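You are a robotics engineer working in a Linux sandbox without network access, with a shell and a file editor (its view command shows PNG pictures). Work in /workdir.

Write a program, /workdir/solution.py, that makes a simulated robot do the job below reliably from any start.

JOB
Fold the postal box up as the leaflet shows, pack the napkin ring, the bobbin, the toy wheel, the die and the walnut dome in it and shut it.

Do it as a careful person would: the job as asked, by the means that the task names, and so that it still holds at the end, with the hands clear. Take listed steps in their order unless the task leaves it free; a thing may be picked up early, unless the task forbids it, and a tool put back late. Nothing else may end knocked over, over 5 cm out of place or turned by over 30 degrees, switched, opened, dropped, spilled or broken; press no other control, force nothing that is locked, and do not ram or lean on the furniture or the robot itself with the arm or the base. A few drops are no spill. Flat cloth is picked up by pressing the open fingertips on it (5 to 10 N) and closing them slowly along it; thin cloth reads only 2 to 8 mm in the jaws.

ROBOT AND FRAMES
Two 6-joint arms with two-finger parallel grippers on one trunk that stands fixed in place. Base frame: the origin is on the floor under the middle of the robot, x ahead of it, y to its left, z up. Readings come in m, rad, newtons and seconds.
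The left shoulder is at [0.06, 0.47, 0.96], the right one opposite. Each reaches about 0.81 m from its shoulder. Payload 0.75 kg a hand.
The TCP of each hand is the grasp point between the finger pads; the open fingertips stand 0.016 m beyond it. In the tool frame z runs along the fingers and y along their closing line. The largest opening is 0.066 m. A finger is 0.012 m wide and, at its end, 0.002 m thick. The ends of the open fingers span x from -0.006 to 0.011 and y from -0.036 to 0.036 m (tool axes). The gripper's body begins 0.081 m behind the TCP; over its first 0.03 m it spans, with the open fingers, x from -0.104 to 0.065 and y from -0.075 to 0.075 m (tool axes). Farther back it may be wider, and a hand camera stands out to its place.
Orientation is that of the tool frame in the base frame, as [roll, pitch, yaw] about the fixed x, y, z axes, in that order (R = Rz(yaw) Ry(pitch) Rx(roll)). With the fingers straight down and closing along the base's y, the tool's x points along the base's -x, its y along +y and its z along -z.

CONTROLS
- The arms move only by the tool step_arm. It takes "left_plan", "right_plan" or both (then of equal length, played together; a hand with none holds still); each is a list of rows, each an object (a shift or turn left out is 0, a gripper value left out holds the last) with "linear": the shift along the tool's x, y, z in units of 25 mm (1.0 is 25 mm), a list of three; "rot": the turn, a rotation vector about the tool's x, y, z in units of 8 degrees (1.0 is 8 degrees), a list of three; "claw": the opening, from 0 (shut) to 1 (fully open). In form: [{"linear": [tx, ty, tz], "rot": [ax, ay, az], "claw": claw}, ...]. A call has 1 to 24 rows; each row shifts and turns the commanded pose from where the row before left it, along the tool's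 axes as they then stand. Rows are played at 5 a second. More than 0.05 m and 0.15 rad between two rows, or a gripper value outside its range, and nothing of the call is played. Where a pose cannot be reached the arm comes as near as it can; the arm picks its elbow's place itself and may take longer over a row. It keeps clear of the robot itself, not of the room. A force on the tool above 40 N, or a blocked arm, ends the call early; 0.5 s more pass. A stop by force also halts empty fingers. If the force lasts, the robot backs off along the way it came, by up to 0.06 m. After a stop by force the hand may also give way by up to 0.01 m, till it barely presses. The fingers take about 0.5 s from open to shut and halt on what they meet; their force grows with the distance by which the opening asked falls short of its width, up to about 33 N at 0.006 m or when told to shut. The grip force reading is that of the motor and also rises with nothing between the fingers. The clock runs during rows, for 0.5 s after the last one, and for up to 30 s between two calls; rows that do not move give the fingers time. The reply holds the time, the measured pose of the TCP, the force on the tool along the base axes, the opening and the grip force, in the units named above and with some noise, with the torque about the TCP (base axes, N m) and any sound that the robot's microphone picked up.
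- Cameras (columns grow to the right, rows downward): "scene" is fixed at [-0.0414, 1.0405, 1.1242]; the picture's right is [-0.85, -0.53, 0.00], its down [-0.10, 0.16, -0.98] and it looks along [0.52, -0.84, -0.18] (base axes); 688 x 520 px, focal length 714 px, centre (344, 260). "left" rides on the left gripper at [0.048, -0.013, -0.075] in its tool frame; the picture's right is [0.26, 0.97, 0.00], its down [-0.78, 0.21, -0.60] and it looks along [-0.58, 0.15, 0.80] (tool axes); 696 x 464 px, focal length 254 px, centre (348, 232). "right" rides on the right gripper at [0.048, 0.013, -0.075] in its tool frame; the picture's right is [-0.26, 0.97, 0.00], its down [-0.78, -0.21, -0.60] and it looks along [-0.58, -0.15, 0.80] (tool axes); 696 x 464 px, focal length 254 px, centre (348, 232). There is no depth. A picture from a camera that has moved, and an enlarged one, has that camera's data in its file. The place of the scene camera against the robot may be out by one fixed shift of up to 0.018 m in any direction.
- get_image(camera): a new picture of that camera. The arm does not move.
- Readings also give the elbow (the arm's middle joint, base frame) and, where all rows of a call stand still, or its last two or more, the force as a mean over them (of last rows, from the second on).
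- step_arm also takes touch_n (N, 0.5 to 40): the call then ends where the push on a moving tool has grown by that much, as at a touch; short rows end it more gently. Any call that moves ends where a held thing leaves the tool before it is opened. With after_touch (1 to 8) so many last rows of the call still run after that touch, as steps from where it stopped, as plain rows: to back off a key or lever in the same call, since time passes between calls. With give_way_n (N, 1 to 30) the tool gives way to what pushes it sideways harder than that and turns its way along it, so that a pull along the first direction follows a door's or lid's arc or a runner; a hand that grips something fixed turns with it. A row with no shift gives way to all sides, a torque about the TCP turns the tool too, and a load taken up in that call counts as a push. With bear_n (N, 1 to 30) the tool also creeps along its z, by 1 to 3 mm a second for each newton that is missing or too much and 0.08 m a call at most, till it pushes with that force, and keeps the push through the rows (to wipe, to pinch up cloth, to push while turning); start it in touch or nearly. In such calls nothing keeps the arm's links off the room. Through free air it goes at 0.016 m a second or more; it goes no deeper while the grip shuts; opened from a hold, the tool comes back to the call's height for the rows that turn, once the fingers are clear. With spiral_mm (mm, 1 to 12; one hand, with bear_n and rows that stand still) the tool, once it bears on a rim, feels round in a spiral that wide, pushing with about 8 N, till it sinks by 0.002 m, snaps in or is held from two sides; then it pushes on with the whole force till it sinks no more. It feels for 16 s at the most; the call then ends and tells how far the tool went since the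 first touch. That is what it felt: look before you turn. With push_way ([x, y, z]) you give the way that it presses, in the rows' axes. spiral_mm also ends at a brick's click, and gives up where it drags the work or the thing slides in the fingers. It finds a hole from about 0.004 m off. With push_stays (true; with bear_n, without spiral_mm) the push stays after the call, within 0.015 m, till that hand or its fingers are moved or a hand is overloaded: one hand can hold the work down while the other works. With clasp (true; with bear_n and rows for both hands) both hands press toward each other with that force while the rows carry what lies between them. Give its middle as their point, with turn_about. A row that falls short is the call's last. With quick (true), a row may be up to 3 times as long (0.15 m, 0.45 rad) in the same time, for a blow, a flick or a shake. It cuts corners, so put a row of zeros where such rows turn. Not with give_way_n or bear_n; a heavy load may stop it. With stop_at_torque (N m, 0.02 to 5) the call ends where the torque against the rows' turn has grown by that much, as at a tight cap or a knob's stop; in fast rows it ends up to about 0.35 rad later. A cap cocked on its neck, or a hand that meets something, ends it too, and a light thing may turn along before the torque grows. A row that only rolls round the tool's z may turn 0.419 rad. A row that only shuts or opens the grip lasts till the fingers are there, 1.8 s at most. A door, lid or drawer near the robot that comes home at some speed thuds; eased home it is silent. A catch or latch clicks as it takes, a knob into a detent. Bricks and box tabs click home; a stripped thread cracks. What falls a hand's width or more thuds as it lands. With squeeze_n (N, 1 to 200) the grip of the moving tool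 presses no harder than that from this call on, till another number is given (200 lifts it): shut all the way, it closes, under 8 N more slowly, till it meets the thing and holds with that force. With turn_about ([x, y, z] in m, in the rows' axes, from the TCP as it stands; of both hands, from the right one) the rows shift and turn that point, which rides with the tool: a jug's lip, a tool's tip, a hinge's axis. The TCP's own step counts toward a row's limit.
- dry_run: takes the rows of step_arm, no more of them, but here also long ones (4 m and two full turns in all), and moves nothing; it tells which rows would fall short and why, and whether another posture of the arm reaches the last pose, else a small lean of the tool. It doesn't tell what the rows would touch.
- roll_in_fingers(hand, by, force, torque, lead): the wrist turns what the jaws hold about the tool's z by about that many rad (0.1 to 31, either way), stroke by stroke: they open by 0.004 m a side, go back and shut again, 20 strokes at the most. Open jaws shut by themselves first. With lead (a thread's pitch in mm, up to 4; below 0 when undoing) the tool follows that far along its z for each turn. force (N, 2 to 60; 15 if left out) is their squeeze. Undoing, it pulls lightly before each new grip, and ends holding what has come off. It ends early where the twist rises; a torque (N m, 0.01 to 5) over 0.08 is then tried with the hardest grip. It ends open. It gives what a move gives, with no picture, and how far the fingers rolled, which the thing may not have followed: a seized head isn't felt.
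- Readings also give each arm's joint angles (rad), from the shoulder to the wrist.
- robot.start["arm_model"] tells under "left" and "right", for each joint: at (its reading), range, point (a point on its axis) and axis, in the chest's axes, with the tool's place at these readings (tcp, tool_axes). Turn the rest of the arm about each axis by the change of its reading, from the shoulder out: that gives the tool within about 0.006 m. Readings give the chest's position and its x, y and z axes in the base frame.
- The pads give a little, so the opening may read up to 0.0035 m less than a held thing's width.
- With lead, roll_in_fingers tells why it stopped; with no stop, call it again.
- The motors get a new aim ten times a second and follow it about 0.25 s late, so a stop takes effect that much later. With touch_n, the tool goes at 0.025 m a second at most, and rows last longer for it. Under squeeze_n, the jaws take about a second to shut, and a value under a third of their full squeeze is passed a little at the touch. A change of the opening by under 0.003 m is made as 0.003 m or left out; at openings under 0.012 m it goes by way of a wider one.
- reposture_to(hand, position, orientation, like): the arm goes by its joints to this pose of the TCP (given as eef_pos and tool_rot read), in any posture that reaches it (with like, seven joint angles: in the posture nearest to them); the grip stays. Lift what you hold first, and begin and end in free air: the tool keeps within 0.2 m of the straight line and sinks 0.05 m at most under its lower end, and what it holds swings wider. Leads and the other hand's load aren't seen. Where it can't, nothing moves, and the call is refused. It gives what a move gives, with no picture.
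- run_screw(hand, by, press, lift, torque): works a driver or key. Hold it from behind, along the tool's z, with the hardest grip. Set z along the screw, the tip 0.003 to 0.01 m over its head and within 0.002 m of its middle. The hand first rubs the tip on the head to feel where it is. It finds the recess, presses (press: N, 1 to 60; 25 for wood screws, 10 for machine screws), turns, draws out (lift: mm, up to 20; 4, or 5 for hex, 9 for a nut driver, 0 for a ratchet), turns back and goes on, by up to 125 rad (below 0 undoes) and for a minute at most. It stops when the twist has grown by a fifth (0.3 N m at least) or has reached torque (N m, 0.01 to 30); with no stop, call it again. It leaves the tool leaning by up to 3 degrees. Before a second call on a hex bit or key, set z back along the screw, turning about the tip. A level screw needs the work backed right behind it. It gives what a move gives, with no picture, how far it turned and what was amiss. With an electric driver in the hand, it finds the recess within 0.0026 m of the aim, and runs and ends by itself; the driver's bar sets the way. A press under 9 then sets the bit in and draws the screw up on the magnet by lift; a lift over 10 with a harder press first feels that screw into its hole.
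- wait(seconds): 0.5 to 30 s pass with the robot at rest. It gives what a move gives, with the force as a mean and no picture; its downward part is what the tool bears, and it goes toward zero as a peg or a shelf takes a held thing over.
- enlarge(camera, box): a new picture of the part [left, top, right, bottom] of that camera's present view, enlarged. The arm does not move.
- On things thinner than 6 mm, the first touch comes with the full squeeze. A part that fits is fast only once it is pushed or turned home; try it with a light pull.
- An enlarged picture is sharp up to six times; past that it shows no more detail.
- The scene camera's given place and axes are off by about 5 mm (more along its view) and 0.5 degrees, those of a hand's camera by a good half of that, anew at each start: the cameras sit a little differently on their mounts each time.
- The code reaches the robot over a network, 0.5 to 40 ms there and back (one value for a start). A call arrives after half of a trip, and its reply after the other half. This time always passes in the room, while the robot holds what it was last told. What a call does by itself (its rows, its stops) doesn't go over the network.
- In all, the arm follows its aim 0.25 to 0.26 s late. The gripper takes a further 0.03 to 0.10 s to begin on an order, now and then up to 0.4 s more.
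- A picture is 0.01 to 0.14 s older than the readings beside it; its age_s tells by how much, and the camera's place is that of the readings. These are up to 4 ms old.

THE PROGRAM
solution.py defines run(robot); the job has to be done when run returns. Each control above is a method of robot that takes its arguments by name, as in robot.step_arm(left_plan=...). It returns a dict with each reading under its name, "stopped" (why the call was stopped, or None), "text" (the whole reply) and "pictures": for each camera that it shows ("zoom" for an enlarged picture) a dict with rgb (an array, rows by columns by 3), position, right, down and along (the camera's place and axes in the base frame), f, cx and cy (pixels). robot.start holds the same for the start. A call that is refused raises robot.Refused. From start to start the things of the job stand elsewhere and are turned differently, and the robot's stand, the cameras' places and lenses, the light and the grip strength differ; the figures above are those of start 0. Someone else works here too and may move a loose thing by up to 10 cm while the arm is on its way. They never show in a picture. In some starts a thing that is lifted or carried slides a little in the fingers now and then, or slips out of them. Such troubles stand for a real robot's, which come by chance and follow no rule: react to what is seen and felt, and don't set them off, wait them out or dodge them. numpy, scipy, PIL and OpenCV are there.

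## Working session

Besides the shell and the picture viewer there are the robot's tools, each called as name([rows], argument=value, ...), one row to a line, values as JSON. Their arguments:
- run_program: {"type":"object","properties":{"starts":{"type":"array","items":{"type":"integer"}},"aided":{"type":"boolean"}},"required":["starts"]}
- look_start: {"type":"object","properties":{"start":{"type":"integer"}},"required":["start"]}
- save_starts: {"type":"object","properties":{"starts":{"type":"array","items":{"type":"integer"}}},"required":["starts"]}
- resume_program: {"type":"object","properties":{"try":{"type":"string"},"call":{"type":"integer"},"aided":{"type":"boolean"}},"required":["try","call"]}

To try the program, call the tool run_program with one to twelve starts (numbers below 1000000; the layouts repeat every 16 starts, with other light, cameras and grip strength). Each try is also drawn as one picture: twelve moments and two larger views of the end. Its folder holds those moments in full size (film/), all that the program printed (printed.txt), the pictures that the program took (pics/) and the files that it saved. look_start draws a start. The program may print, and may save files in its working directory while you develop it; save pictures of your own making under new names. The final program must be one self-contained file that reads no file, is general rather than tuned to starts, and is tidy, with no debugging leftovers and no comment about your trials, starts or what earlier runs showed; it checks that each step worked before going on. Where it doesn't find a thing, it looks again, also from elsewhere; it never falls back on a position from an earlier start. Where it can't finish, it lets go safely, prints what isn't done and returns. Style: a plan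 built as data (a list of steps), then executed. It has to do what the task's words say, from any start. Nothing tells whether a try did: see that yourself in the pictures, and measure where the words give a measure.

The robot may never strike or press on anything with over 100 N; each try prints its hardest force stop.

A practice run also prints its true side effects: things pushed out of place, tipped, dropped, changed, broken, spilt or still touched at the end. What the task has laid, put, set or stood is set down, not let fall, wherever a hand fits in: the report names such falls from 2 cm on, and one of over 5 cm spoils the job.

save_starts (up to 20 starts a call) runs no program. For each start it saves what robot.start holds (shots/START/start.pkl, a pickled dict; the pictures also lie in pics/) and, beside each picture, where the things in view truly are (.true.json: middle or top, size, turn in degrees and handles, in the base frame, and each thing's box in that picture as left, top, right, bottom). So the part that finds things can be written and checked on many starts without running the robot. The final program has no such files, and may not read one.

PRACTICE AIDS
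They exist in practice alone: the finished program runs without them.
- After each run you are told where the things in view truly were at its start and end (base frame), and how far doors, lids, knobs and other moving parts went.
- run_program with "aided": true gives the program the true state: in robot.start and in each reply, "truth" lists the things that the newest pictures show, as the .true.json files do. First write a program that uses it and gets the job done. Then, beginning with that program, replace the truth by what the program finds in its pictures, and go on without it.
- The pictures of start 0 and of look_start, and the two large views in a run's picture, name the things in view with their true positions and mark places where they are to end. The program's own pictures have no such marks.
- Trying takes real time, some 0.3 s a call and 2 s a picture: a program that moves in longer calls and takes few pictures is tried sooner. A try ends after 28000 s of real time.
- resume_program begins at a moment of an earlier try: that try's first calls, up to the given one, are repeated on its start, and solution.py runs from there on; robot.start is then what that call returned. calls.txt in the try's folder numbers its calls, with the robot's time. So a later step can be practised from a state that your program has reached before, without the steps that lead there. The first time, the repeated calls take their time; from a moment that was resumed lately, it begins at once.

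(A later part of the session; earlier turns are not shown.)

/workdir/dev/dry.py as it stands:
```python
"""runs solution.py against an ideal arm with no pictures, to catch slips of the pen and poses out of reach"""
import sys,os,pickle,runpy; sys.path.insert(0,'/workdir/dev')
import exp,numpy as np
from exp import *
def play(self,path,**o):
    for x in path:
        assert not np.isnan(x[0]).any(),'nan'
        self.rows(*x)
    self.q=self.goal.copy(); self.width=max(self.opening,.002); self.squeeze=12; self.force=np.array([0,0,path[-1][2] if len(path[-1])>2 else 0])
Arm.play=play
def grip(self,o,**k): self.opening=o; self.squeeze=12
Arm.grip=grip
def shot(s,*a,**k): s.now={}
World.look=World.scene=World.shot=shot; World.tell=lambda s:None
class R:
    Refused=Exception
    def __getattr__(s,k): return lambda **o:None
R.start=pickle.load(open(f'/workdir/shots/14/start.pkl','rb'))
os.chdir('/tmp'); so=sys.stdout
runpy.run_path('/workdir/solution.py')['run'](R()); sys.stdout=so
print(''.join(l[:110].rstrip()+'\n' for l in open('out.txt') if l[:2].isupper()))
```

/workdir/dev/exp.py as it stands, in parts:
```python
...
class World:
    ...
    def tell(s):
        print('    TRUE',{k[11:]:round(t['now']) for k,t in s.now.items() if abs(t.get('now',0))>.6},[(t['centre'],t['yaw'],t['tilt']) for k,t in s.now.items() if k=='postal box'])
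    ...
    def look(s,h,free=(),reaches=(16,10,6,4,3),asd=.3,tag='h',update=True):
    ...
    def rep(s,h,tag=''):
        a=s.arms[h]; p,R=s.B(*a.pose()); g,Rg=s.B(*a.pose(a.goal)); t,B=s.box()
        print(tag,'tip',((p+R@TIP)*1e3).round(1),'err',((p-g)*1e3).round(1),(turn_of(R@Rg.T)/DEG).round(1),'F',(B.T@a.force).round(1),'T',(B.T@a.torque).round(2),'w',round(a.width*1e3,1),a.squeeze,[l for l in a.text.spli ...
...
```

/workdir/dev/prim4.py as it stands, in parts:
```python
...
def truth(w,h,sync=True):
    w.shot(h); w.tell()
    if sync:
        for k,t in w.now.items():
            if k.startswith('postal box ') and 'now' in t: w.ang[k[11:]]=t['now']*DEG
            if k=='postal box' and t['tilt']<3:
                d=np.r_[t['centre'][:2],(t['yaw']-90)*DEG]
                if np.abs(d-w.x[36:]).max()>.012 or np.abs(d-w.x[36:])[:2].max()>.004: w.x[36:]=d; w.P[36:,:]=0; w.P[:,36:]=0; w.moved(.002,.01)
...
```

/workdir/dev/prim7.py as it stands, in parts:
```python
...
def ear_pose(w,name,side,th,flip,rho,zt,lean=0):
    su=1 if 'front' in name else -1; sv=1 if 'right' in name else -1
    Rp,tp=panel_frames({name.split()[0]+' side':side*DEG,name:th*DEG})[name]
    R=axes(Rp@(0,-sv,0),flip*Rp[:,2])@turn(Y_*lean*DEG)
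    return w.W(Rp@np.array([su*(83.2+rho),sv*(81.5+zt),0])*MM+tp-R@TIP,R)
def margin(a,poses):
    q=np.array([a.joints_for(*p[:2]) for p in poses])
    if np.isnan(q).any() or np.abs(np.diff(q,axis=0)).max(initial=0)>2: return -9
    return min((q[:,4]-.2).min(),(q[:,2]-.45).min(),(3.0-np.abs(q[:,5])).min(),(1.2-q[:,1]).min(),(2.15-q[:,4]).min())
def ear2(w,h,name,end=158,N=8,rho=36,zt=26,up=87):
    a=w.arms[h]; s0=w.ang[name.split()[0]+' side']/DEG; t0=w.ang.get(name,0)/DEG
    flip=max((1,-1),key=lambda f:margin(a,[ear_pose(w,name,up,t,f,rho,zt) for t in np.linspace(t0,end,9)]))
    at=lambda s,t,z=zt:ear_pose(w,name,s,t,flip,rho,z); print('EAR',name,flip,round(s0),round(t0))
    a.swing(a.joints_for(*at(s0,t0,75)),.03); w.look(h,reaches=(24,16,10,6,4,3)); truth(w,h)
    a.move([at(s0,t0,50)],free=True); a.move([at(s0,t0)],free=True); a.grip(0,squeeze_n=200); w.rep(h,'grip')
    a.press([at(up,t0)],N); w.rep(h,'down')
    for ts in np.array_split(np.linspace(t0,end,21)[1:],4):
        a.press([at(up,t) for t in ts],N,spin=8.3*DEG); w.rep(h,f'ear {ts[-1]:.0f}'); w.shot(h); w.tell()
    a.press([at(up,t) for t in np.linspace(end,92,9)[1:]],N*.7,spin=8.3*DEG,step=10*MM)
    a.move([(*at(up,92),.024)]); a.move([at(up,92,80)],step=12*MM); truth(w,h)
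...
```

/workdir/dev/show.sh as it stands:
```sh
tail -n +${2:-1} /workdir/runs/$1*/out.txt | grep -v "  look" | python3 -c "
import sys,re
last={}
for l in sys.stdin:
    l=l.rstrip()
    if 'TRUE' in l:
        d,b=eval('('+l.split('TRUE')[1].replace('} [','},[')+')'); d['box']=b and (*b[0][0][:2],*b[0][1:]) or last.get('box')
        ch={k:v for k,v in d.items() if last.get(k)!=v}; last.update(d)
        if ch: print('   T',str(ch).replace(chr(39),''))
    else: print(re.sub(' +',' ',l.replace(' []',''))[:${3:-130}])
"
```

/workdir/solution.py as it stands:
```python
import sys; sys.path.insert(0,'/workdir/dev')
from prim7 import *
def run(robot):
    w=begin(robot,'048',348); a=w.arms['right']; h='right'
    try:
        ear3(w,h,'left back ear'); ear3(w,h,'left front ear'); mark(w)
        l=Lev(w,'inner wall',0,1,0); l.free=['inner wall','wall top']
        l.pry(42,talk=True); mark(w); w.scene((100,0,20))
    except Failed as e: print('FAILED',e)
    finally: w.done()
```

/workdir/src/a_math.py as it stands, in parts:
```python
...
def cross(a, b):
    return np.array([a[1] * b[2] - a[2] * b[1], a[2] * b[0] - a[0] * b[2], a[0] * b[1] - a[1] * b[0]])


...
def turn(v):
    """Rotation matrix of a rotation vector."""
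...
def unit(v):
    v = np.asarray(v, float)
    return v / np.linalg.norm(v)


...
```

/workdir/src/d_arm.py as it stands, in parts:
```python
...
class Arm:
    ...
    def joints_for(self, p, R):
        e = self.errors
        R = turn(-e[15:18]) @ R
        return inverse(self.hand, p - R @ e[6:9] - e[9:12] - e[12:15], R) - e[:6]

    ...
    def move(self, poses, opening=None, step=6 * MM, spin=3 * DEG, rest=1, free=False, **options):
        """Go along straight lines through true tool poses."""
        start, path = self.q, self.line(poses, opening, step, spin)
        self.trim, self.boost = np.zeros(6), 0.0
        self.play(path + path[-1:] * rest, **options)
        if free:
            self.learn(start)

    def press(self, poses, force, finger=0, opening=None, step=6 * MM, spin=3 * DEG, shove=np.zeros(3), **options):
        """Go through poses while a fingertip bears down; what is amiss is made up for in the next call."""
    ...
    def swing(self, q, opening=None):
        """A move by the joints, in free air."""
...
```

View /tmp/m.png

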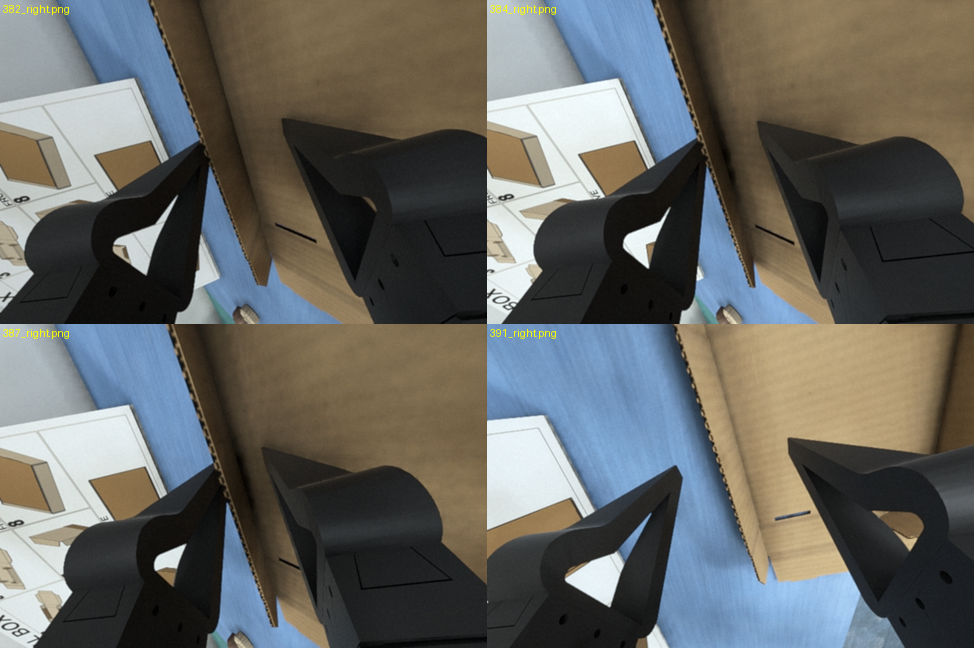

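```bash
cd /workdir; cat >> dev/prim7.py <<'E'
def ear3(w,h,name,end=161,rho=36,zt=25,up=87,side=83,lift=6,pitch=9,N=9):
    a=w.arms[h]; s0=w.ang[name.split()[0]+' side']/DEG; t0=w.ang.get(name,0)/DEG
    flip=max((1,-1),key=lambda f:margin(a,[ear_pose(w,name,up,t,f,rho,zt) for t in np.linspace(t0,end,9)]))
    def at(s,t,z=0,k=0):
        p,R=ear_pose(w,name,up,t,flip,rho,zt); p2,R2=ear_pose(w,name,s,t,flip,rho,zt); p0,R0=ear_pose(w,name,up,t,flip,0,zt)
        R=turn(unit(cross(p-p0,UP))*k*DEG)@R
        return p2+R2@TIP-R@TIP+UP*z*MM,R
    print('EAR',name,flip,round(s0),round(t0))
    a.swing(a.joints_for(*at(s0,t0,45)),.03); w.look(h,reaches=(24,16,10,6,4,3)); truth(w,h)
    a.move([at(s0,t0,22,-pitch/2)],free=True); a.move([at(s0,t0,0,-pitch/2)],free=True); a.grip(0,squeeze_n=200); w.rep(h,'grip')
    a.move([at(side,t0+4,lift,pitch/2)],rest=0); w.rep(h,'lift'); w.shot(h); w.tell()
    a.move([at(side,t0+t,lift,pitch*(.5+t/120)) for t in (12,20,28,36,44)],spin=8.3*DEG,step=.03,rest=0); w.rep(h,'break'); w.shot(h); w.tell()
    for ts in np.array_split(np.linspace(t0+44,end,16)[1:],3):
        a.press([at(side,t,np.interp(t,(44,70),(lift,0)),np.interp(t,(44,80),(pitch*.8,0))) for t in ts],N,spin=8.3*DEG,step=12*MM); w.rep(h,f'ear {ts[-1]:.0f}'); w.shot(h); w.tell()
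    a.move([at(side,t) for t in np.linspace(ts[-1],92,10)[1:]],spin=8.3*DEG,step=10*MM,rest=0)
    a.move([(*at(side,92),.024)]); a.move([at(side,92,50)],step=12*MM); truth(w,h)
E
python3 dev/dry.py
```

```text
EAR left back ear 1 74 0
EAR left front ear -1 74 0
MARK 348
PRY inner wall 0 42
LOST
MARK 348
```

resume_program(try="048_start14", call=348, aided=true)

```text
start 14: the program ran to its end; ended at 432 s after 20 calls; force stops 0; side effects: none; picture: runs/056_start14/film.png
truly, at the start (base frame, m): postal box middle [0.531, -0.196, 0.741], turned -175.0 degrees; napkin ring middle [0.456, 0.033, 0.754], turned -90.0 degrees; postal box inside top [0.531, -0.197, 0.743], turned -175.0 degrees; bobbin middle [0.549, 0.169, 0.756], turned -86.0 degrees; toy wheel middle [0.604, 0.059, 0.75], turned -82.0 degrees; die middle [0.572, 0.23, 0.755], turned -72.0 degrees; walnut dome middle [0.642, 0.137, 0.754], turned -84.0 degrees; postal box right side middle [0.428, -0.205, 0.741], turned to 0.0 degrees (shut 90.0, open 0.0); postal box right front ear middle [0.418, -0.095, 0.741], turned to -0.0 degrees (shut 90.0, open 0.0); postal box right back ear middle [0.438, -0.312, 0.741], turned to 0.0 degrees (shut 90.0, open 0.0); postal box front wall middle [0.521, -0.088, 0.741], turned to -0.0 degrees (shut 90.0, open 0.0); postal box wall top middle [0.519, -0.063, 0.741], turned to 0.0 degrees (shut 90.0, open 0.0); postal box inner wall middle [0.517, -0.039, 0.741], turned to 0.0 degrees (shut 90.0, open 0.0); postal box back wall middle [0.54, -0.304, 0.741], turned to -0.0 degrees (shut 90.0, open 0.0); brass corner pin middle [0.347, 0.433, 0.788], turned -90.0 degrees; brass corner pin middle [0.299, 0.433, 0.788], turned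 -90.0 degrees
truly, at the end (base frame, m): postal box middle [0.536, -0.32, 0.742], turned 152.0 degrees; napkin ring middle [0.456, 0.033, 0.754], turned -90.0 degrees; postal box inside top [0.535, -0.322, 0.743], turned 152.0 degrees; bobbin middle [0.549, 0.169, 0.756], turned -86.0 degrees; toy wheel middle [0.604, 0.059, 0.75], turned -82.0 degrees; die middle [0.572, 0.23, 0.755], turned -72.0 degrees; walnut dome middle [0.642, 0.137, 0.754], turned -84.0 degrees; postal box left back ear middle [0.55, -0.438, 0.767], turned to 53.7 degrees (shut 90.0, open 0.0); postal box back wall middle [0.485, -0.416, 0.742], turned to -0.2 degrees (shut 90.0, open 0.0); postal box left side middle [0.613, -0.361, 0.762], turned to 74.5 degrees (shut 90.0, open 0.0); postal box right back ear middle [0.44, -0.369, 0.767], turned to 79.6 degrees (shut 90.0, open 0.0); postal box left lid wing middle [0.518, -0.553, 0.742], turned to 0.2 degrees (shut 90.0, open 0.0); postal box lid middle [0.437, -0.507, 0.741], turned to 0.1 degrees (shut 90.0, open 0.0); postal box right side middle [0.46, -0.28, 0.763], turned to 78.7 degrees (shut 90.0, open 0.0); postal box right lid wing middle [0.353, -0.466, 0.742], turned to 0.0 degrees (shut 90.0, open 0.0); postal box lid flap middle [0.391, -0.594, 0.742], turned to 0.1 degrees (shut 90.0, open 0.0)
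truly, parts that move: postal box right side turns from 90 (shut) to 0 (open) degrees: 0 at the start, 0 to 78.8 on the way, 78.7 at the end; postal box right front ear turns from 90 (shut) to 0 (open) degrees: -0 at the start, -0 to 78.5 on the way, 78.5 at the end; postal box right back ear turns from 90 (shut) to 0 (open) degrees: 0 at the start, 0 to 79.6 on the way, 79.6 at the end; postal box front wall turns from 90 (shut) to 0 (open) degrees: -0 at the start, -0 to 0.8 on the way, 0.8 at the end; postal box wall top turns from 90 (shut) to 0 (open) degrees: 0 at the start, -0.2 to 0 on the way, -0.2 at the end; postal box inner wall turns from 90 (shut) to 0 (open) degrees: 0 at the start, 0 to 0 on the way, 0 at the end; postal box back wall turns from 90 (shut) to 0 (open) degrees: -0 at the start, -1.4 to 1.3 on the way, -0.2 at the end; postal box left side turns from 90 (shut) to 0 (open) degrees: 74.3 at the start, 74.3 to 92.7 on the way, 74.5 at the end
```

```bash
cd /workdir; bash dev/show.sh 056 1 105
```

```text
EAR left back ear 1 74 0
   T {left side: 74, right back ear: 80, right side: 79, box: (0.466, -0.364, -169.0, 0)}
grip tip [-119.2 -87.5 23.2] err [ 0. 0.6 -0.9] [-0.2 0. 0. ] F [0.6 2.1 3. ] T [-0.09 -0. 0. ] w 1.8 31.
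lift tip [-119.5 -82.7 29.8] err [-0.4 -0.8 -1.4] [ 0. -0.1 -0.3] F [-0.6 -7.2 -1. ] T [ 0.13 -0.26 -0.04
   T {left back ear: 3, back wall: -1, left side: 86, box: (0.471, -0.361, -171.0, 2)}
break tip [-109.8 -59.6 32.7] err [-0.8 -0.1 -1.2] [ 0.4 -0. 0.1] F [-0.2 4.4 0.3] T [-0.14 -0.19 0.03] w
   T {left back ear: 42, left side: 83, box: (0.47, -0.362, -171.0, 2)}
ear 83 tip [-86.4 -47.8 22.7] err [ 1.1 1. -6.6] [ 1.1 -0.2 0.4] F [ 0.6 -2. 6.3] T [-0.01 -0.02 0.1 ] w 
   T {left back ear: 76, back wall: 1, left side: 91, box: (0.479, -0.353, -175.0, 1)}
ear 122 tip [-65.1 -51.3 22.3] err [-1. 2.8 -6.3] [ 0.4 -0.1 0.9] F [-0.1 4.8 13.3] T [-0.26 -0.02 0.25] 
   T {left back ear: 80, left side: 92, box: (0.535, -0.321, 151.0, 0)}
ear 161 tip [-47.9 -72.9 21.9] err [ 1.2 0. -4.3] [ 0. -0.1 -0.5] F [2.4 7.5 9.7] T [-0.38 -0.03 0.02] w 
   T {left back ear: 122, left side: 93, front wall: 1}
   T {left back ear: 54, left side: 74, box: (0.536, -0.32, 152.0, 0)}
EAR left front ear 1 74 0
FAILED out of the right arm's reach
```

```bash
cd /workdir; ls; ls dev src; wc -l src/*.py dev/*.py; cat solution.py
```

```text
dev
pics
runs
shots
solution.py
src
start0
summ.py
dev:
__pycache__
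base.py
cal1.pkl
cal1.py
cal2.py
cal3.py
card.py
dry.py
env1.py
exp.py
fake.py
fing1.py
geo1.py
geo2.py
geo3.py
id.py
id2.py
id3.py
jl.py
jl2.py
mont.py
mount.py
prim.py
prim2.py
prim3.py
prim4.py
prim5.py
prim6.py
prim7.py
show.sh
true_poses.npy

src:
a_math.py
b_card.py
c_vision.py
d_arm.py
    63 src/a_math.py
    94 src/b_card.py
   164 src/c_vision.py
   216 src/d_arm.py
    73 dev/base.py
    17 dev/cal1.py
    34 dev/cal2.py
    21 dev/cal3.py
   141 dev/card.py
    21 dev/dry.py
    29 dev/env1.py
    68 dev/exp.py
     6 dev/fake.py
    54 dev/fing1.py
    44 dev/geo1.py
    13 dev/geo2.py
    23 dev/geo3.py
    26 dev/id.py
    26 dev/id2.py
     7 dev/id3.py
    18 dev/jl.py
     7 dev/jl2.py
    13 dev/mont.py
    15 dev/mount.py
   132 dev/prim.py
    31 dev/prim2.py
    82 dev/prim3.py
   100 dev/prim4.py
    57 dev/prim5.py
    33 dev/prim6.py
   138 dev/prim7.py
  1766 total
import sys; sys.path.insert(0,'/workdir/dev')
from prim7 import *
def run(robot):
    w=begin(robot,'048',348); a=w.arms['right']; h='right'
    try:
        ear3(w,h,'left back ear'); ear3(w,h,'left front ear'); mark(w)
        l=Lev(w,'inner wall',0,1,0); l.free=['inner wall','wall top']
        l.pry(42,talk=True); mark(w); w.scene((100,0,20))
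    except Failed as e: print('FAILED',e)
    finally: w.done()
```

```bash
cd /workdir; cat src/a_math.py src/b_card.py src/d_arm.py
```

```text
import re

import cv2
import numpy as np
from scipy.optimize import least_squares
from scipy.spatial.transform import Rotation

MM = 1e-3
DEG = np.pi / 180
X_, Y_, UP = np.eye(3)
TABLE = 0.74                    # height of the table top
HALF = 1.5 * MM                 # half the thickness of the card


class Failed(Exception):
    """A step could not be carried out."""


def cross(a, b):
    return np.array([a[1] * b[2] - a[2] * b[1], a[2] * b[0] - a[0] * b[2], a[0] * b[1] - a[1] * b[0]])


def skew(v):
    return np.array([[0, -v[2], v[1]], [v[2], 0, -v[0]], [-v[1], v[0], 0]])


def turn(v):
    """Rotation matrix of a rotation vector."""
    angle = np.sqrt(v[0] ** 2 + v[1] ** 2 + v[2] ** 2)
    if angle < 1e-12:
        return np.eye(3)
    k = skew(np.asarray(v) / angle)
    return np.eye(3) + np.sin(angle) * k + (1 - np.cos(angle)) * k @ k


def turn_of(R):
    """Rotation vector of a rotation matrix."""
    return Rotation.from_matrix(R).as_rotvec()


def unit(v):
    v = np.asarray(v, float)
    return v / np.linalg.norm(v)


def wrap(a):
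    return (a + np.pi) % (2 * np.pi) - np.pi


def axes(z, y):
    """Tool orientation with the fingers along z, closing as nearly along y as can be."""
    z = unit(z)
    y = unit(y - z * (y @ z))
    return np.column_stack([cross(y, z), y, z])


def inside(poly, pts):
    """Which of the 2D points lie in the polygon."""
    a, b = poly[None], np.roll(poly, -1, 0)[None]
    x, y = pts[:, 0, None], pts[:, 1, None]
    dy = b[..., 1] - a[..., 1]
    at = a[..., 0] + (y - a[..., 1]) * (b[..., 0] - a[..., 0]) / np.where(dy == 0, 1, dy)
    return (((a[..., 1] > y) != (b[..., 1] > y)) & (x < at)).sum(1) % 2 == 1


# ---------------------------------------------------------------- the blank
# Box frame: origin in the middle of the base, x towards the front wall, y towards the right side.

def make_panels():
    panels = {}

    def add(name, parent, hinge, out, outline, creases):
        out = np.array([*out, 0.0])
        panels[name] = dict(parent=parent, at=np.array([*hinge, 0]) * MM, out=out, axis=cross(out, UP),
                            poly=np.array(outline, float) * MM, creases=creases)

    def both(half):
        return half + [(u, -v) for u, v in half[::-1]]

    def one(half, s):
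        return [(u, s * v) for u, v in half]

    add("base", None, (0, 0), (1, 0), both([(86.7, 81.5), (-86.6, 81.5)]), {0, 1, 2, 3})
    for s, side in ((1, "right"), (-1, "left")):
        add(f"{side} side", "base", (0, s * 81.5), (0, s),
            one([(83, 81.5), (83, 124.5), (-83, 124.5), (-83, 81.5)], s), {0, 2, 3})
        add(f"{side} front ear", f"{side} side", (83.2, s * 103.5), (1, 0),
            one([(83, 84.7), (138.4, 84.7), (138.4, 112.1), (118, 122.4), (83, 122.4)], s), {4})
        add(f"{side} back ear", f"{side} side", (-83.2, s * 103.5), (-1, 0),
            one([(-83, 84.7), (-132.3, 84.7), (-132.3, 112.4), (-112.7, 122.5), (-83, 122.5)], s), {4})
    add("front wall", "base", (86.7, 0), (1, 0), both([(86.7, 81.5), (92, 82.7), (129.5, 82.7)]), {2, 5})
    add("wall top", "front wall", (129.5, 0), (1, 0), both([(129.5, 78.8), (136.5, 78.7)]), {1, 3})
    add("inner wall", "wall top", (136.5, 0), (1, 0),
        both([(136.5, 78.6), (176.4, 75.8), (176.4, 62), (179.4, 60), (179.4, 29), (176.4, 27)]), {11})
    add("back wall", "base", (-86.6, 0), (-1, 0), both([(-86.6, 81.6), (-129.7, 81.6)]), {1, 3})
    add("lid", "back wall", (-129.7, 0), (-1, 0), both([(-129.7, 77.5), (-292.4, 77.5)]), {0, 1, 2, 3})
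    for s, side in ((1, "right"), (-1, "left")):
        add(f"{side} lid wing", "lid", (-211, s * 77), (0, s),
            one([(-134.6, 77.5), (-136.1, 84.2), (-140.7, 91.2), (-148, 97.6), (-158.1, 104.6), (-173, 112),
                 (-270.9, 112), (-285.1, 77.5)], s), {7})
    add("lid flap", "lid", (-292.4, 0), (-1, 0), both([(-292.4, 72.7), (-326.4, 59.9)]), {3})
    return panels


PANELS = make_panels()
NAMES = list(PANELS)
SLOTS = [np.array([(77.6, s * 26.4), (81.8, s * 26.4), (81.8, s * 63), (77.6, s * 63)]) * MM for s in (1, -1)]


def carried_by(name):
    """Indices of the panels that move when this one turns."""
    out = [NAMES.index(name)]
    for other, panel in PANELS.items():
        if panel["parent"] == name:
            out += carried_by(other)
    return out


def make_edge_points(step=3.5 * MM):
    """Points on the cut edges of the flat blank, with their outward normals and panel indices."""
    rows = []
    for k, panel in enumerate(PANELS.values()):
        loops = [(panel["poly"], panel["creases"], 1)] + [(slot, (), -1) for slot in SLOTS if k == 0]
        for poly, creases, sense in loops:
            ahead = np.roll(poly, -1, 0)
            sense *= np.sign((poly[:, 0] * ahead[:, 1] - poly[:, 1] * ahead[:, 0]).sum())
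            for i, (a, b) in enumerate(zip(poly, ahead)):
                length = np.linalg.norm(b - a)
                if i in creases or length < 4 * MM:
                    continue
                t, n = (b - a) / length, max(1, round((length - 2 * MM) / step))
                for j in range(n):
                    u, v = a + t * (MM + (length - 2 * MM) * (j + 0.5) / n)
                    rows.append((u, v, 0, t[1] * sense, -t[0] * sense, 0, k))
    rows = np.array(rows)
    return rows[:, :3], rows[:, 3:6], rows[:, 6].astype(int)


CARRIED = {name: carried_by(name) for name in NAMES}
EDGE_AT, EDGE_OUT, EDGE_PANEL = make_edge_points()


def panel_frames(angles):
    """For each panel, the (R, t) that takes a point of the flat blank to the box frame."""
    frames = {"base": (np.eye(3), np.zeros(3))}
    for name, panel in list(PANELS.items())[1:]:
        R0, t0 = frames[panel["parent"]]
        R = turn(panel["axis"] * angles.get(name, 0.0))
        frames[name] = (R0 @ R, t0 + R0 @ (panel["at"] - R @ panel["at"]))
    return frames


def crease(name, angles):
    """A panel's crease in the box frame: middle, direction of the unfolded panel, its inner normal, axis."""
    panel = PANELS[name]
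    R, t = panel_frames(angles)[panel["parent"]]
    return R @ panel["at"] + t, R @ panel["out"], R[:, 2], R @ panel["axis"]


# ---------------------------------------------------------------- the arms

JOINTS = [0, 1, 3, 4, 5, 6]     # the six real joints among the seven readings
STIFFNESS = np.array([140, 265, 250, 55, 70, 10.4])             # N m / rad
DRAG = np.array([2, 20, 7, 3, 5, 3]) * 1e-3                     # lag of a joint that moves on, rad
PRESSED_DRAG = np.array([2, 10, 5, 3, 5, 3]) * 1e-3             # the same while a press takes the arm's weight
PRESSED_BIAS = np.array([0, 16, -6, 0, 0, 0]) * 1e-3
OPEN = 0.066                    # largest opening
TIP = np.array([2.75, 0, 16]) * MM                              # between the fingertips, tool frame


def shoulder(hand):
    return np.array([0.06, 0.47 if hand == "left" else -0.47, 0.96])


def forward(hand, q):
    """TCP, tool axes and Jacobian at these joint angles."""
    s = -1 if hand == "left" else 1
    p, R, points, spin = shoulder(hand), np.eye(3), [], []
    links = ((0, 0, 0), (0.06, 0, 0.3), (0, 0, 0.3), (0, 0, 0), (0, 0, 0), (0, 0, 0.2))
    for angle, axis, link in zip(q, (s * UP, Y_, Y_, s * UP, Y_, s * UP), links):
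        points.append(p)
        spin.append(R @ axis)
        R = R @ turn(axis * angle)
        p = p + R @ link
    return p, R, np.vstack([np.cross(spin, p - np.array(points)).T, np.array(spin).T])


def inverse(hand, p, R):
    """Joint angles (elbow up, wrist bent down) for tool poses; NaN where they are out of reach."""
    s = -1 if hand == "left" else 1
    w = p - 0.2 * R[..., 2] - shoulder(hand)
    r = np.hypot(w[..., 0], w[..., 1])
    far, upper, bend = np.hypot(r, w[..., 2]), np.hypot(0.06, 0.3), np.arctan2(0.06, 0.3)
    with np.errstate(invalid="ignore"):
        lift = np.arctan2(r, w[..., 2]) - np.arccos((upper ** 2 + far ** 2 - 0.09) / (2 * upper * far)) - bend
        elbow = np.pi - np.arccos((upper ** 2 + 0.09 - far ** 2) / (0.6 * upper)) + bend
    waist = np.arctan2(w[..., 1], w[..., 0])
    cw, sw, ce, se = np.cos(waist), np.sin(waist), np.cos(lift + elbow), np.sin(lift + elbow)
    forearm = np.stack([np.stack(row, -1) for row in (
        (cw * ce, sw * ce, -se), (-sw, cw, 0 * cw), (cw * se, sw * se, ce))], -2)
    M = forearm @ R
    return np.stack([s * waist, lift, elbow, s * np.arctan2(M[..., 1, 2], M[..., 0, 2]),
                     np.arccos(np.clip(M[..., 2, 2], -1, 1)), s * np.arctan2(M[..., 2, 1], -M[..., 2, 0])], -1)


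def pressing(J, lag):
    """The downward force that a lag of the three big joints stands for."""
    return -np.linalg.solve(J[:3, :3].T, (STIFFNESS * lag)[:3])[2]


class Arm:
    """One arm: its readings, its calibration, and moves that allow for its joints' friction."""

    def __init__(self, robot, hand, errors):
        self.robot, self.hand = robot, hand
        self.errors = errors    # joint offsets, tool shift, base shift, and what is left over near here
        self.read(robot.start)
        sag = self.q[[1, 2, 4]].sum() - np.pi                   # the hand starts out told to point straight down
        self.command = forward(hand, (self.q - sag * np.array([0, 0.65, 0.3, 0, 0.05, 0])) * [1, 1, 1, 0, 1, 1])[:2]
        self.goal = self.q.copy()
        self.opening = OPEN
        self.sense = np.zeros(6)                                # the way that each joint last moved
        self.bias = np.array([0, -18, 0, 0, 0, 0]) * 1e-3       # lag that is left in free air
        self.trim = np.zeros(6)                                 # lag that is left under a press
        self.boost = 0.0                                        # force that a press has fallen short by
        self.travel = 0.0
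        self.mount = nominal_mount(hand)

    def read(self, reply):
        h = self.hand
        R = Rotation.from_euler("xyz", reply[h + "_tool_rot"]).as_matrix()
        self.q = inverse(h, np.array(reply[h + "_eef_pos"]), R)
        joints = np.array(reply[h + "_joint angles"])[JOINTS]
        if not np.abs(self.q - joints).max() < 0.02:
            self.q = joints
        self.force = np.array(reply.get(h + "_mean force", reply[h + "_force"]))
        self.torque = np.array(reply[h + "_wrist_torque"])
        self.width = reply[h + "_grip_width"]
        self.squeeze = reply[h + "_finger_force"]
        self.text = reply["text"]

    def pose(self, q=None):
        """Best estimate of the true TCP and tool axes."""
        e = self.errors
        p, R, _ = forward(self.hand, (self.q if q is None else q) + e[:6])
        return p + R @ e[6:9] + e[9:12] + e[12:15], turn(e[15:18]) @ R

    def tip(self, finger=0):
        """Where a fingertip (1 or -1 along the tool's y), or the point between them, is."""
        p, R = self.pose()
        return p + R @ (TIP + Y_ * finger * self.width / 2)

    def joints_for(self, p, R):
        e = self.errors
        R = turn(-e[15:18]) @ R
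        return inverse(self.hand, p - R @ e[6:9] - e[9:12] - e[12:15], R) - e[:6]

    def rows(self, q, opening, force=0.0, finger=0, shove=np.zeros(3), quick=False):
        """Rows that lead on to these joint angles, with what friction and a press on a fingertip ask for."""
        change = q - self.goal
        self.sense = np.clip(self.sense + change / 0.002, -1, 1)
        self.travel += np.abs(change).max()
        self.goal = q
        aim = q + self.bias + DRAG * self.sense
        if force:
            _, R, J = forward(self.hand, q)
            lever = R @ (TIP + Y_ * finger * self.width / 2)
            load = -J.T @ np.r_[UP, cross(lever, UP)] / STIFFNESS
            aim = q + self.bias + min(force / 14, 1) * PRESSED_BIAS + PRESSED_DRAG * self.sense + self.trim
            aim += load * force + load * (self.boost - pressing(J, self.trim)) * [1, 1, 1, 0, 0, 0]
            aim += J.T @ np.r_[shove, cross(lever, shove)] / STIFFNESS
        p, R, _ = forward(self.hand, aim)
        (p0, R0), rows = self.command, []
        shift, spin = p - p0, turn_of(R0.T @ R)
        n = int(max(np.linalg.norm(shift) / 0.049, np.linalg.norm(spin) / 0.145) / (3 if quick else 1)) + 1
        for k in range(n):
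            rows.append({"linear": (R0.T @ shift / n / 0.025).tolist(), "rot": (spin / n / (8 * DEG)).tolist()})
            if opening != self.opening:
                rows[-1]["claw"] = float(np.clip((self.opening + (opening - self.opening) * (k + 1) / n) / OPEN, 0, 1))
            R0 = R0 @ turn(spin / n)
        self.command, self.opening = (p, R), opening
        return rows

    def play(self, path, **options):
        """Go through a list of aims. Card that leaves the fingers is no reason to stay stopped."""
        path = list(path)
        while path:
            rows, ends = [], []
            while len(ends) < len(path) and len(rows) < 19:
                rows += self.rows(*path[len(ends)], quick=options.get("quick"))
                ends.append(len(rows))
            reply = self.robot.step_arm(**{self.hand + "_plan": rows}, **options)
            self.read(reply)
            done = len(ends)
            if reply["stopped"]:
                self.command, self.goal = forward(self.hand, self.q)[:2], self.q.copy()
                if "left the tool" not in reply["stopped"]:
                    raise Failed(f"the {self.hand} arm was {reply['stopped']}")
                row = re.search(r"row (\d+)", reply["stopped"])
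                done, self.opening = np.searchsorted(ends, int(row[1]) if row else len(rows)), self.width
            del path[:done]

    def line(self, poses, opening, step, spin):
        """Joint angles and openings along straight lines through poses, each (p, R) or (p, R, opening)."""
        (p0, R0), o0, path = self.pose(self.goal), self.opening, []
        for p, R, *given in poses:
            o = given[0] if given else o0 if opening is None else opening
            w = turn_of(R0.T @ R)
            n = int(max(np.linalg.norm(p - p0) / step, np.linalg.norm(w) / spin)) + 1
            for t in np.arange(1, n + 1) / n:
                q = self.joints_for(p0 + (p - p0) * t, R0 @ turn(w * t))
                if np.isnan(q).any():
                    raise Failed(f"out of the {self.hand} arm's reach")
                path.append((q, o if t == 1 else o0 + (o - o0) * t))
            p0, R0, o0 = p, R, o
        return path

    def learn(self, start):
        """After a move in free air, take the lag that is left into the joints' bias."""
        moved = (np.abs(self.q - start) > 0.004) & (np.abs(self.sense) == 1)
        self.bias += np.where(moved, 0.8, 0.5) * np.clip(self.goal - self.q, -0.03, 0.03)

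    def move(self, poses, opening=None, step=6 * MM, spin=3 * DEG, rest=1, free=False, **options):
        """Go along straight lines through true tool poses."""
        start, path = self.q, self.line(poses, opening, step, spin)
        self.trim, self.boost = np.zeros(6), 0.0
        self.play(path + path[-1:] * rest, **options)
        if free:
            self.learn(start)

    def press(self, poses, force, finger=0, opening=None, step=6 * MM, spin=3 * DEG, shove=np.zeros(3), **options):
        """Go through poses while a fingertip bears down; what is amiss is made up for in the next call."""
        if not self.trim.any():
            self.sense[1:3] = 0
        qs, openings = zip(*self.line(poses, opening, step, spin))
        if openings[-1] != self.opening:                        # the fingers answer a row sooner than the arm
            qs, openings = qs + qs[-1:], (self.opening,) + openings
        self.play([(q, o, force, finger, shove) for q, o in zip(qs, openings)], **options)
        self.adapt(force)

    def adapt(self, force):
        J, miss = forward(self.hand, self.q)[2], self.goal - self.q
        miss -= np.linalg.lstsq(J, np.eye(6)[2] * (J[2] @ miss), rcond=0.01)[0]
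        self.trim = np.clip(self.trim + 0.6 * miss, -0.06, 0.06)
        self.boost = np.clip(self.boost + 0.6 * (force - self.force[2]), -14, 20)

    def swing(self, q, opening=None):
        """A move by the joints, in free air."""
        if np.isnan(q).any():
            raise Failed(f"out of the {self.hand} arm's reach")
        start, q0 = self.q, self.goal
        reach = np.abs(q - q0) * [1, 1, 1, 0.6, 0.6, 0.6]
        n = int(reach.max() / 0.07) + 1
        opening = self.opening if opening is None else opening
        ts = (1 - np.cos(np.pi * np.arange(1, n + 2) / (n + 1))) / 2
        self.play([(q0 + (q - q0) * t, opening) for t in [*ts, 1]])
        self.learn(start)

    def settle(self, p, R, within=0.8 * MM, tries=3):
        """Come to rest at a pose in free air."""
        for _ in range(tries):
            self.move([(p, R)], free=True)
            now, axes_now = self.pose()
            if np.linalg.norm(now - p) < within and np.linalg.norm(turn_of(axes_now @ R.T)) < 0.7 * DEG:
                break

    def grip(self, opening, **options):
        rows = [{"linear": [0, 0, 0], "claw": opening / OPEN}, {"linear": [0, 0, 0]}]
        reply = self.robot.step_arm(**{self.hand + "_plan": rows}, **options)
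        self.read(reply)
        self.opening = opening
        if reply["stopped"]:
            self.command, self.goal = forward(self.hand, self.q)[:2], self.q.copy()
```

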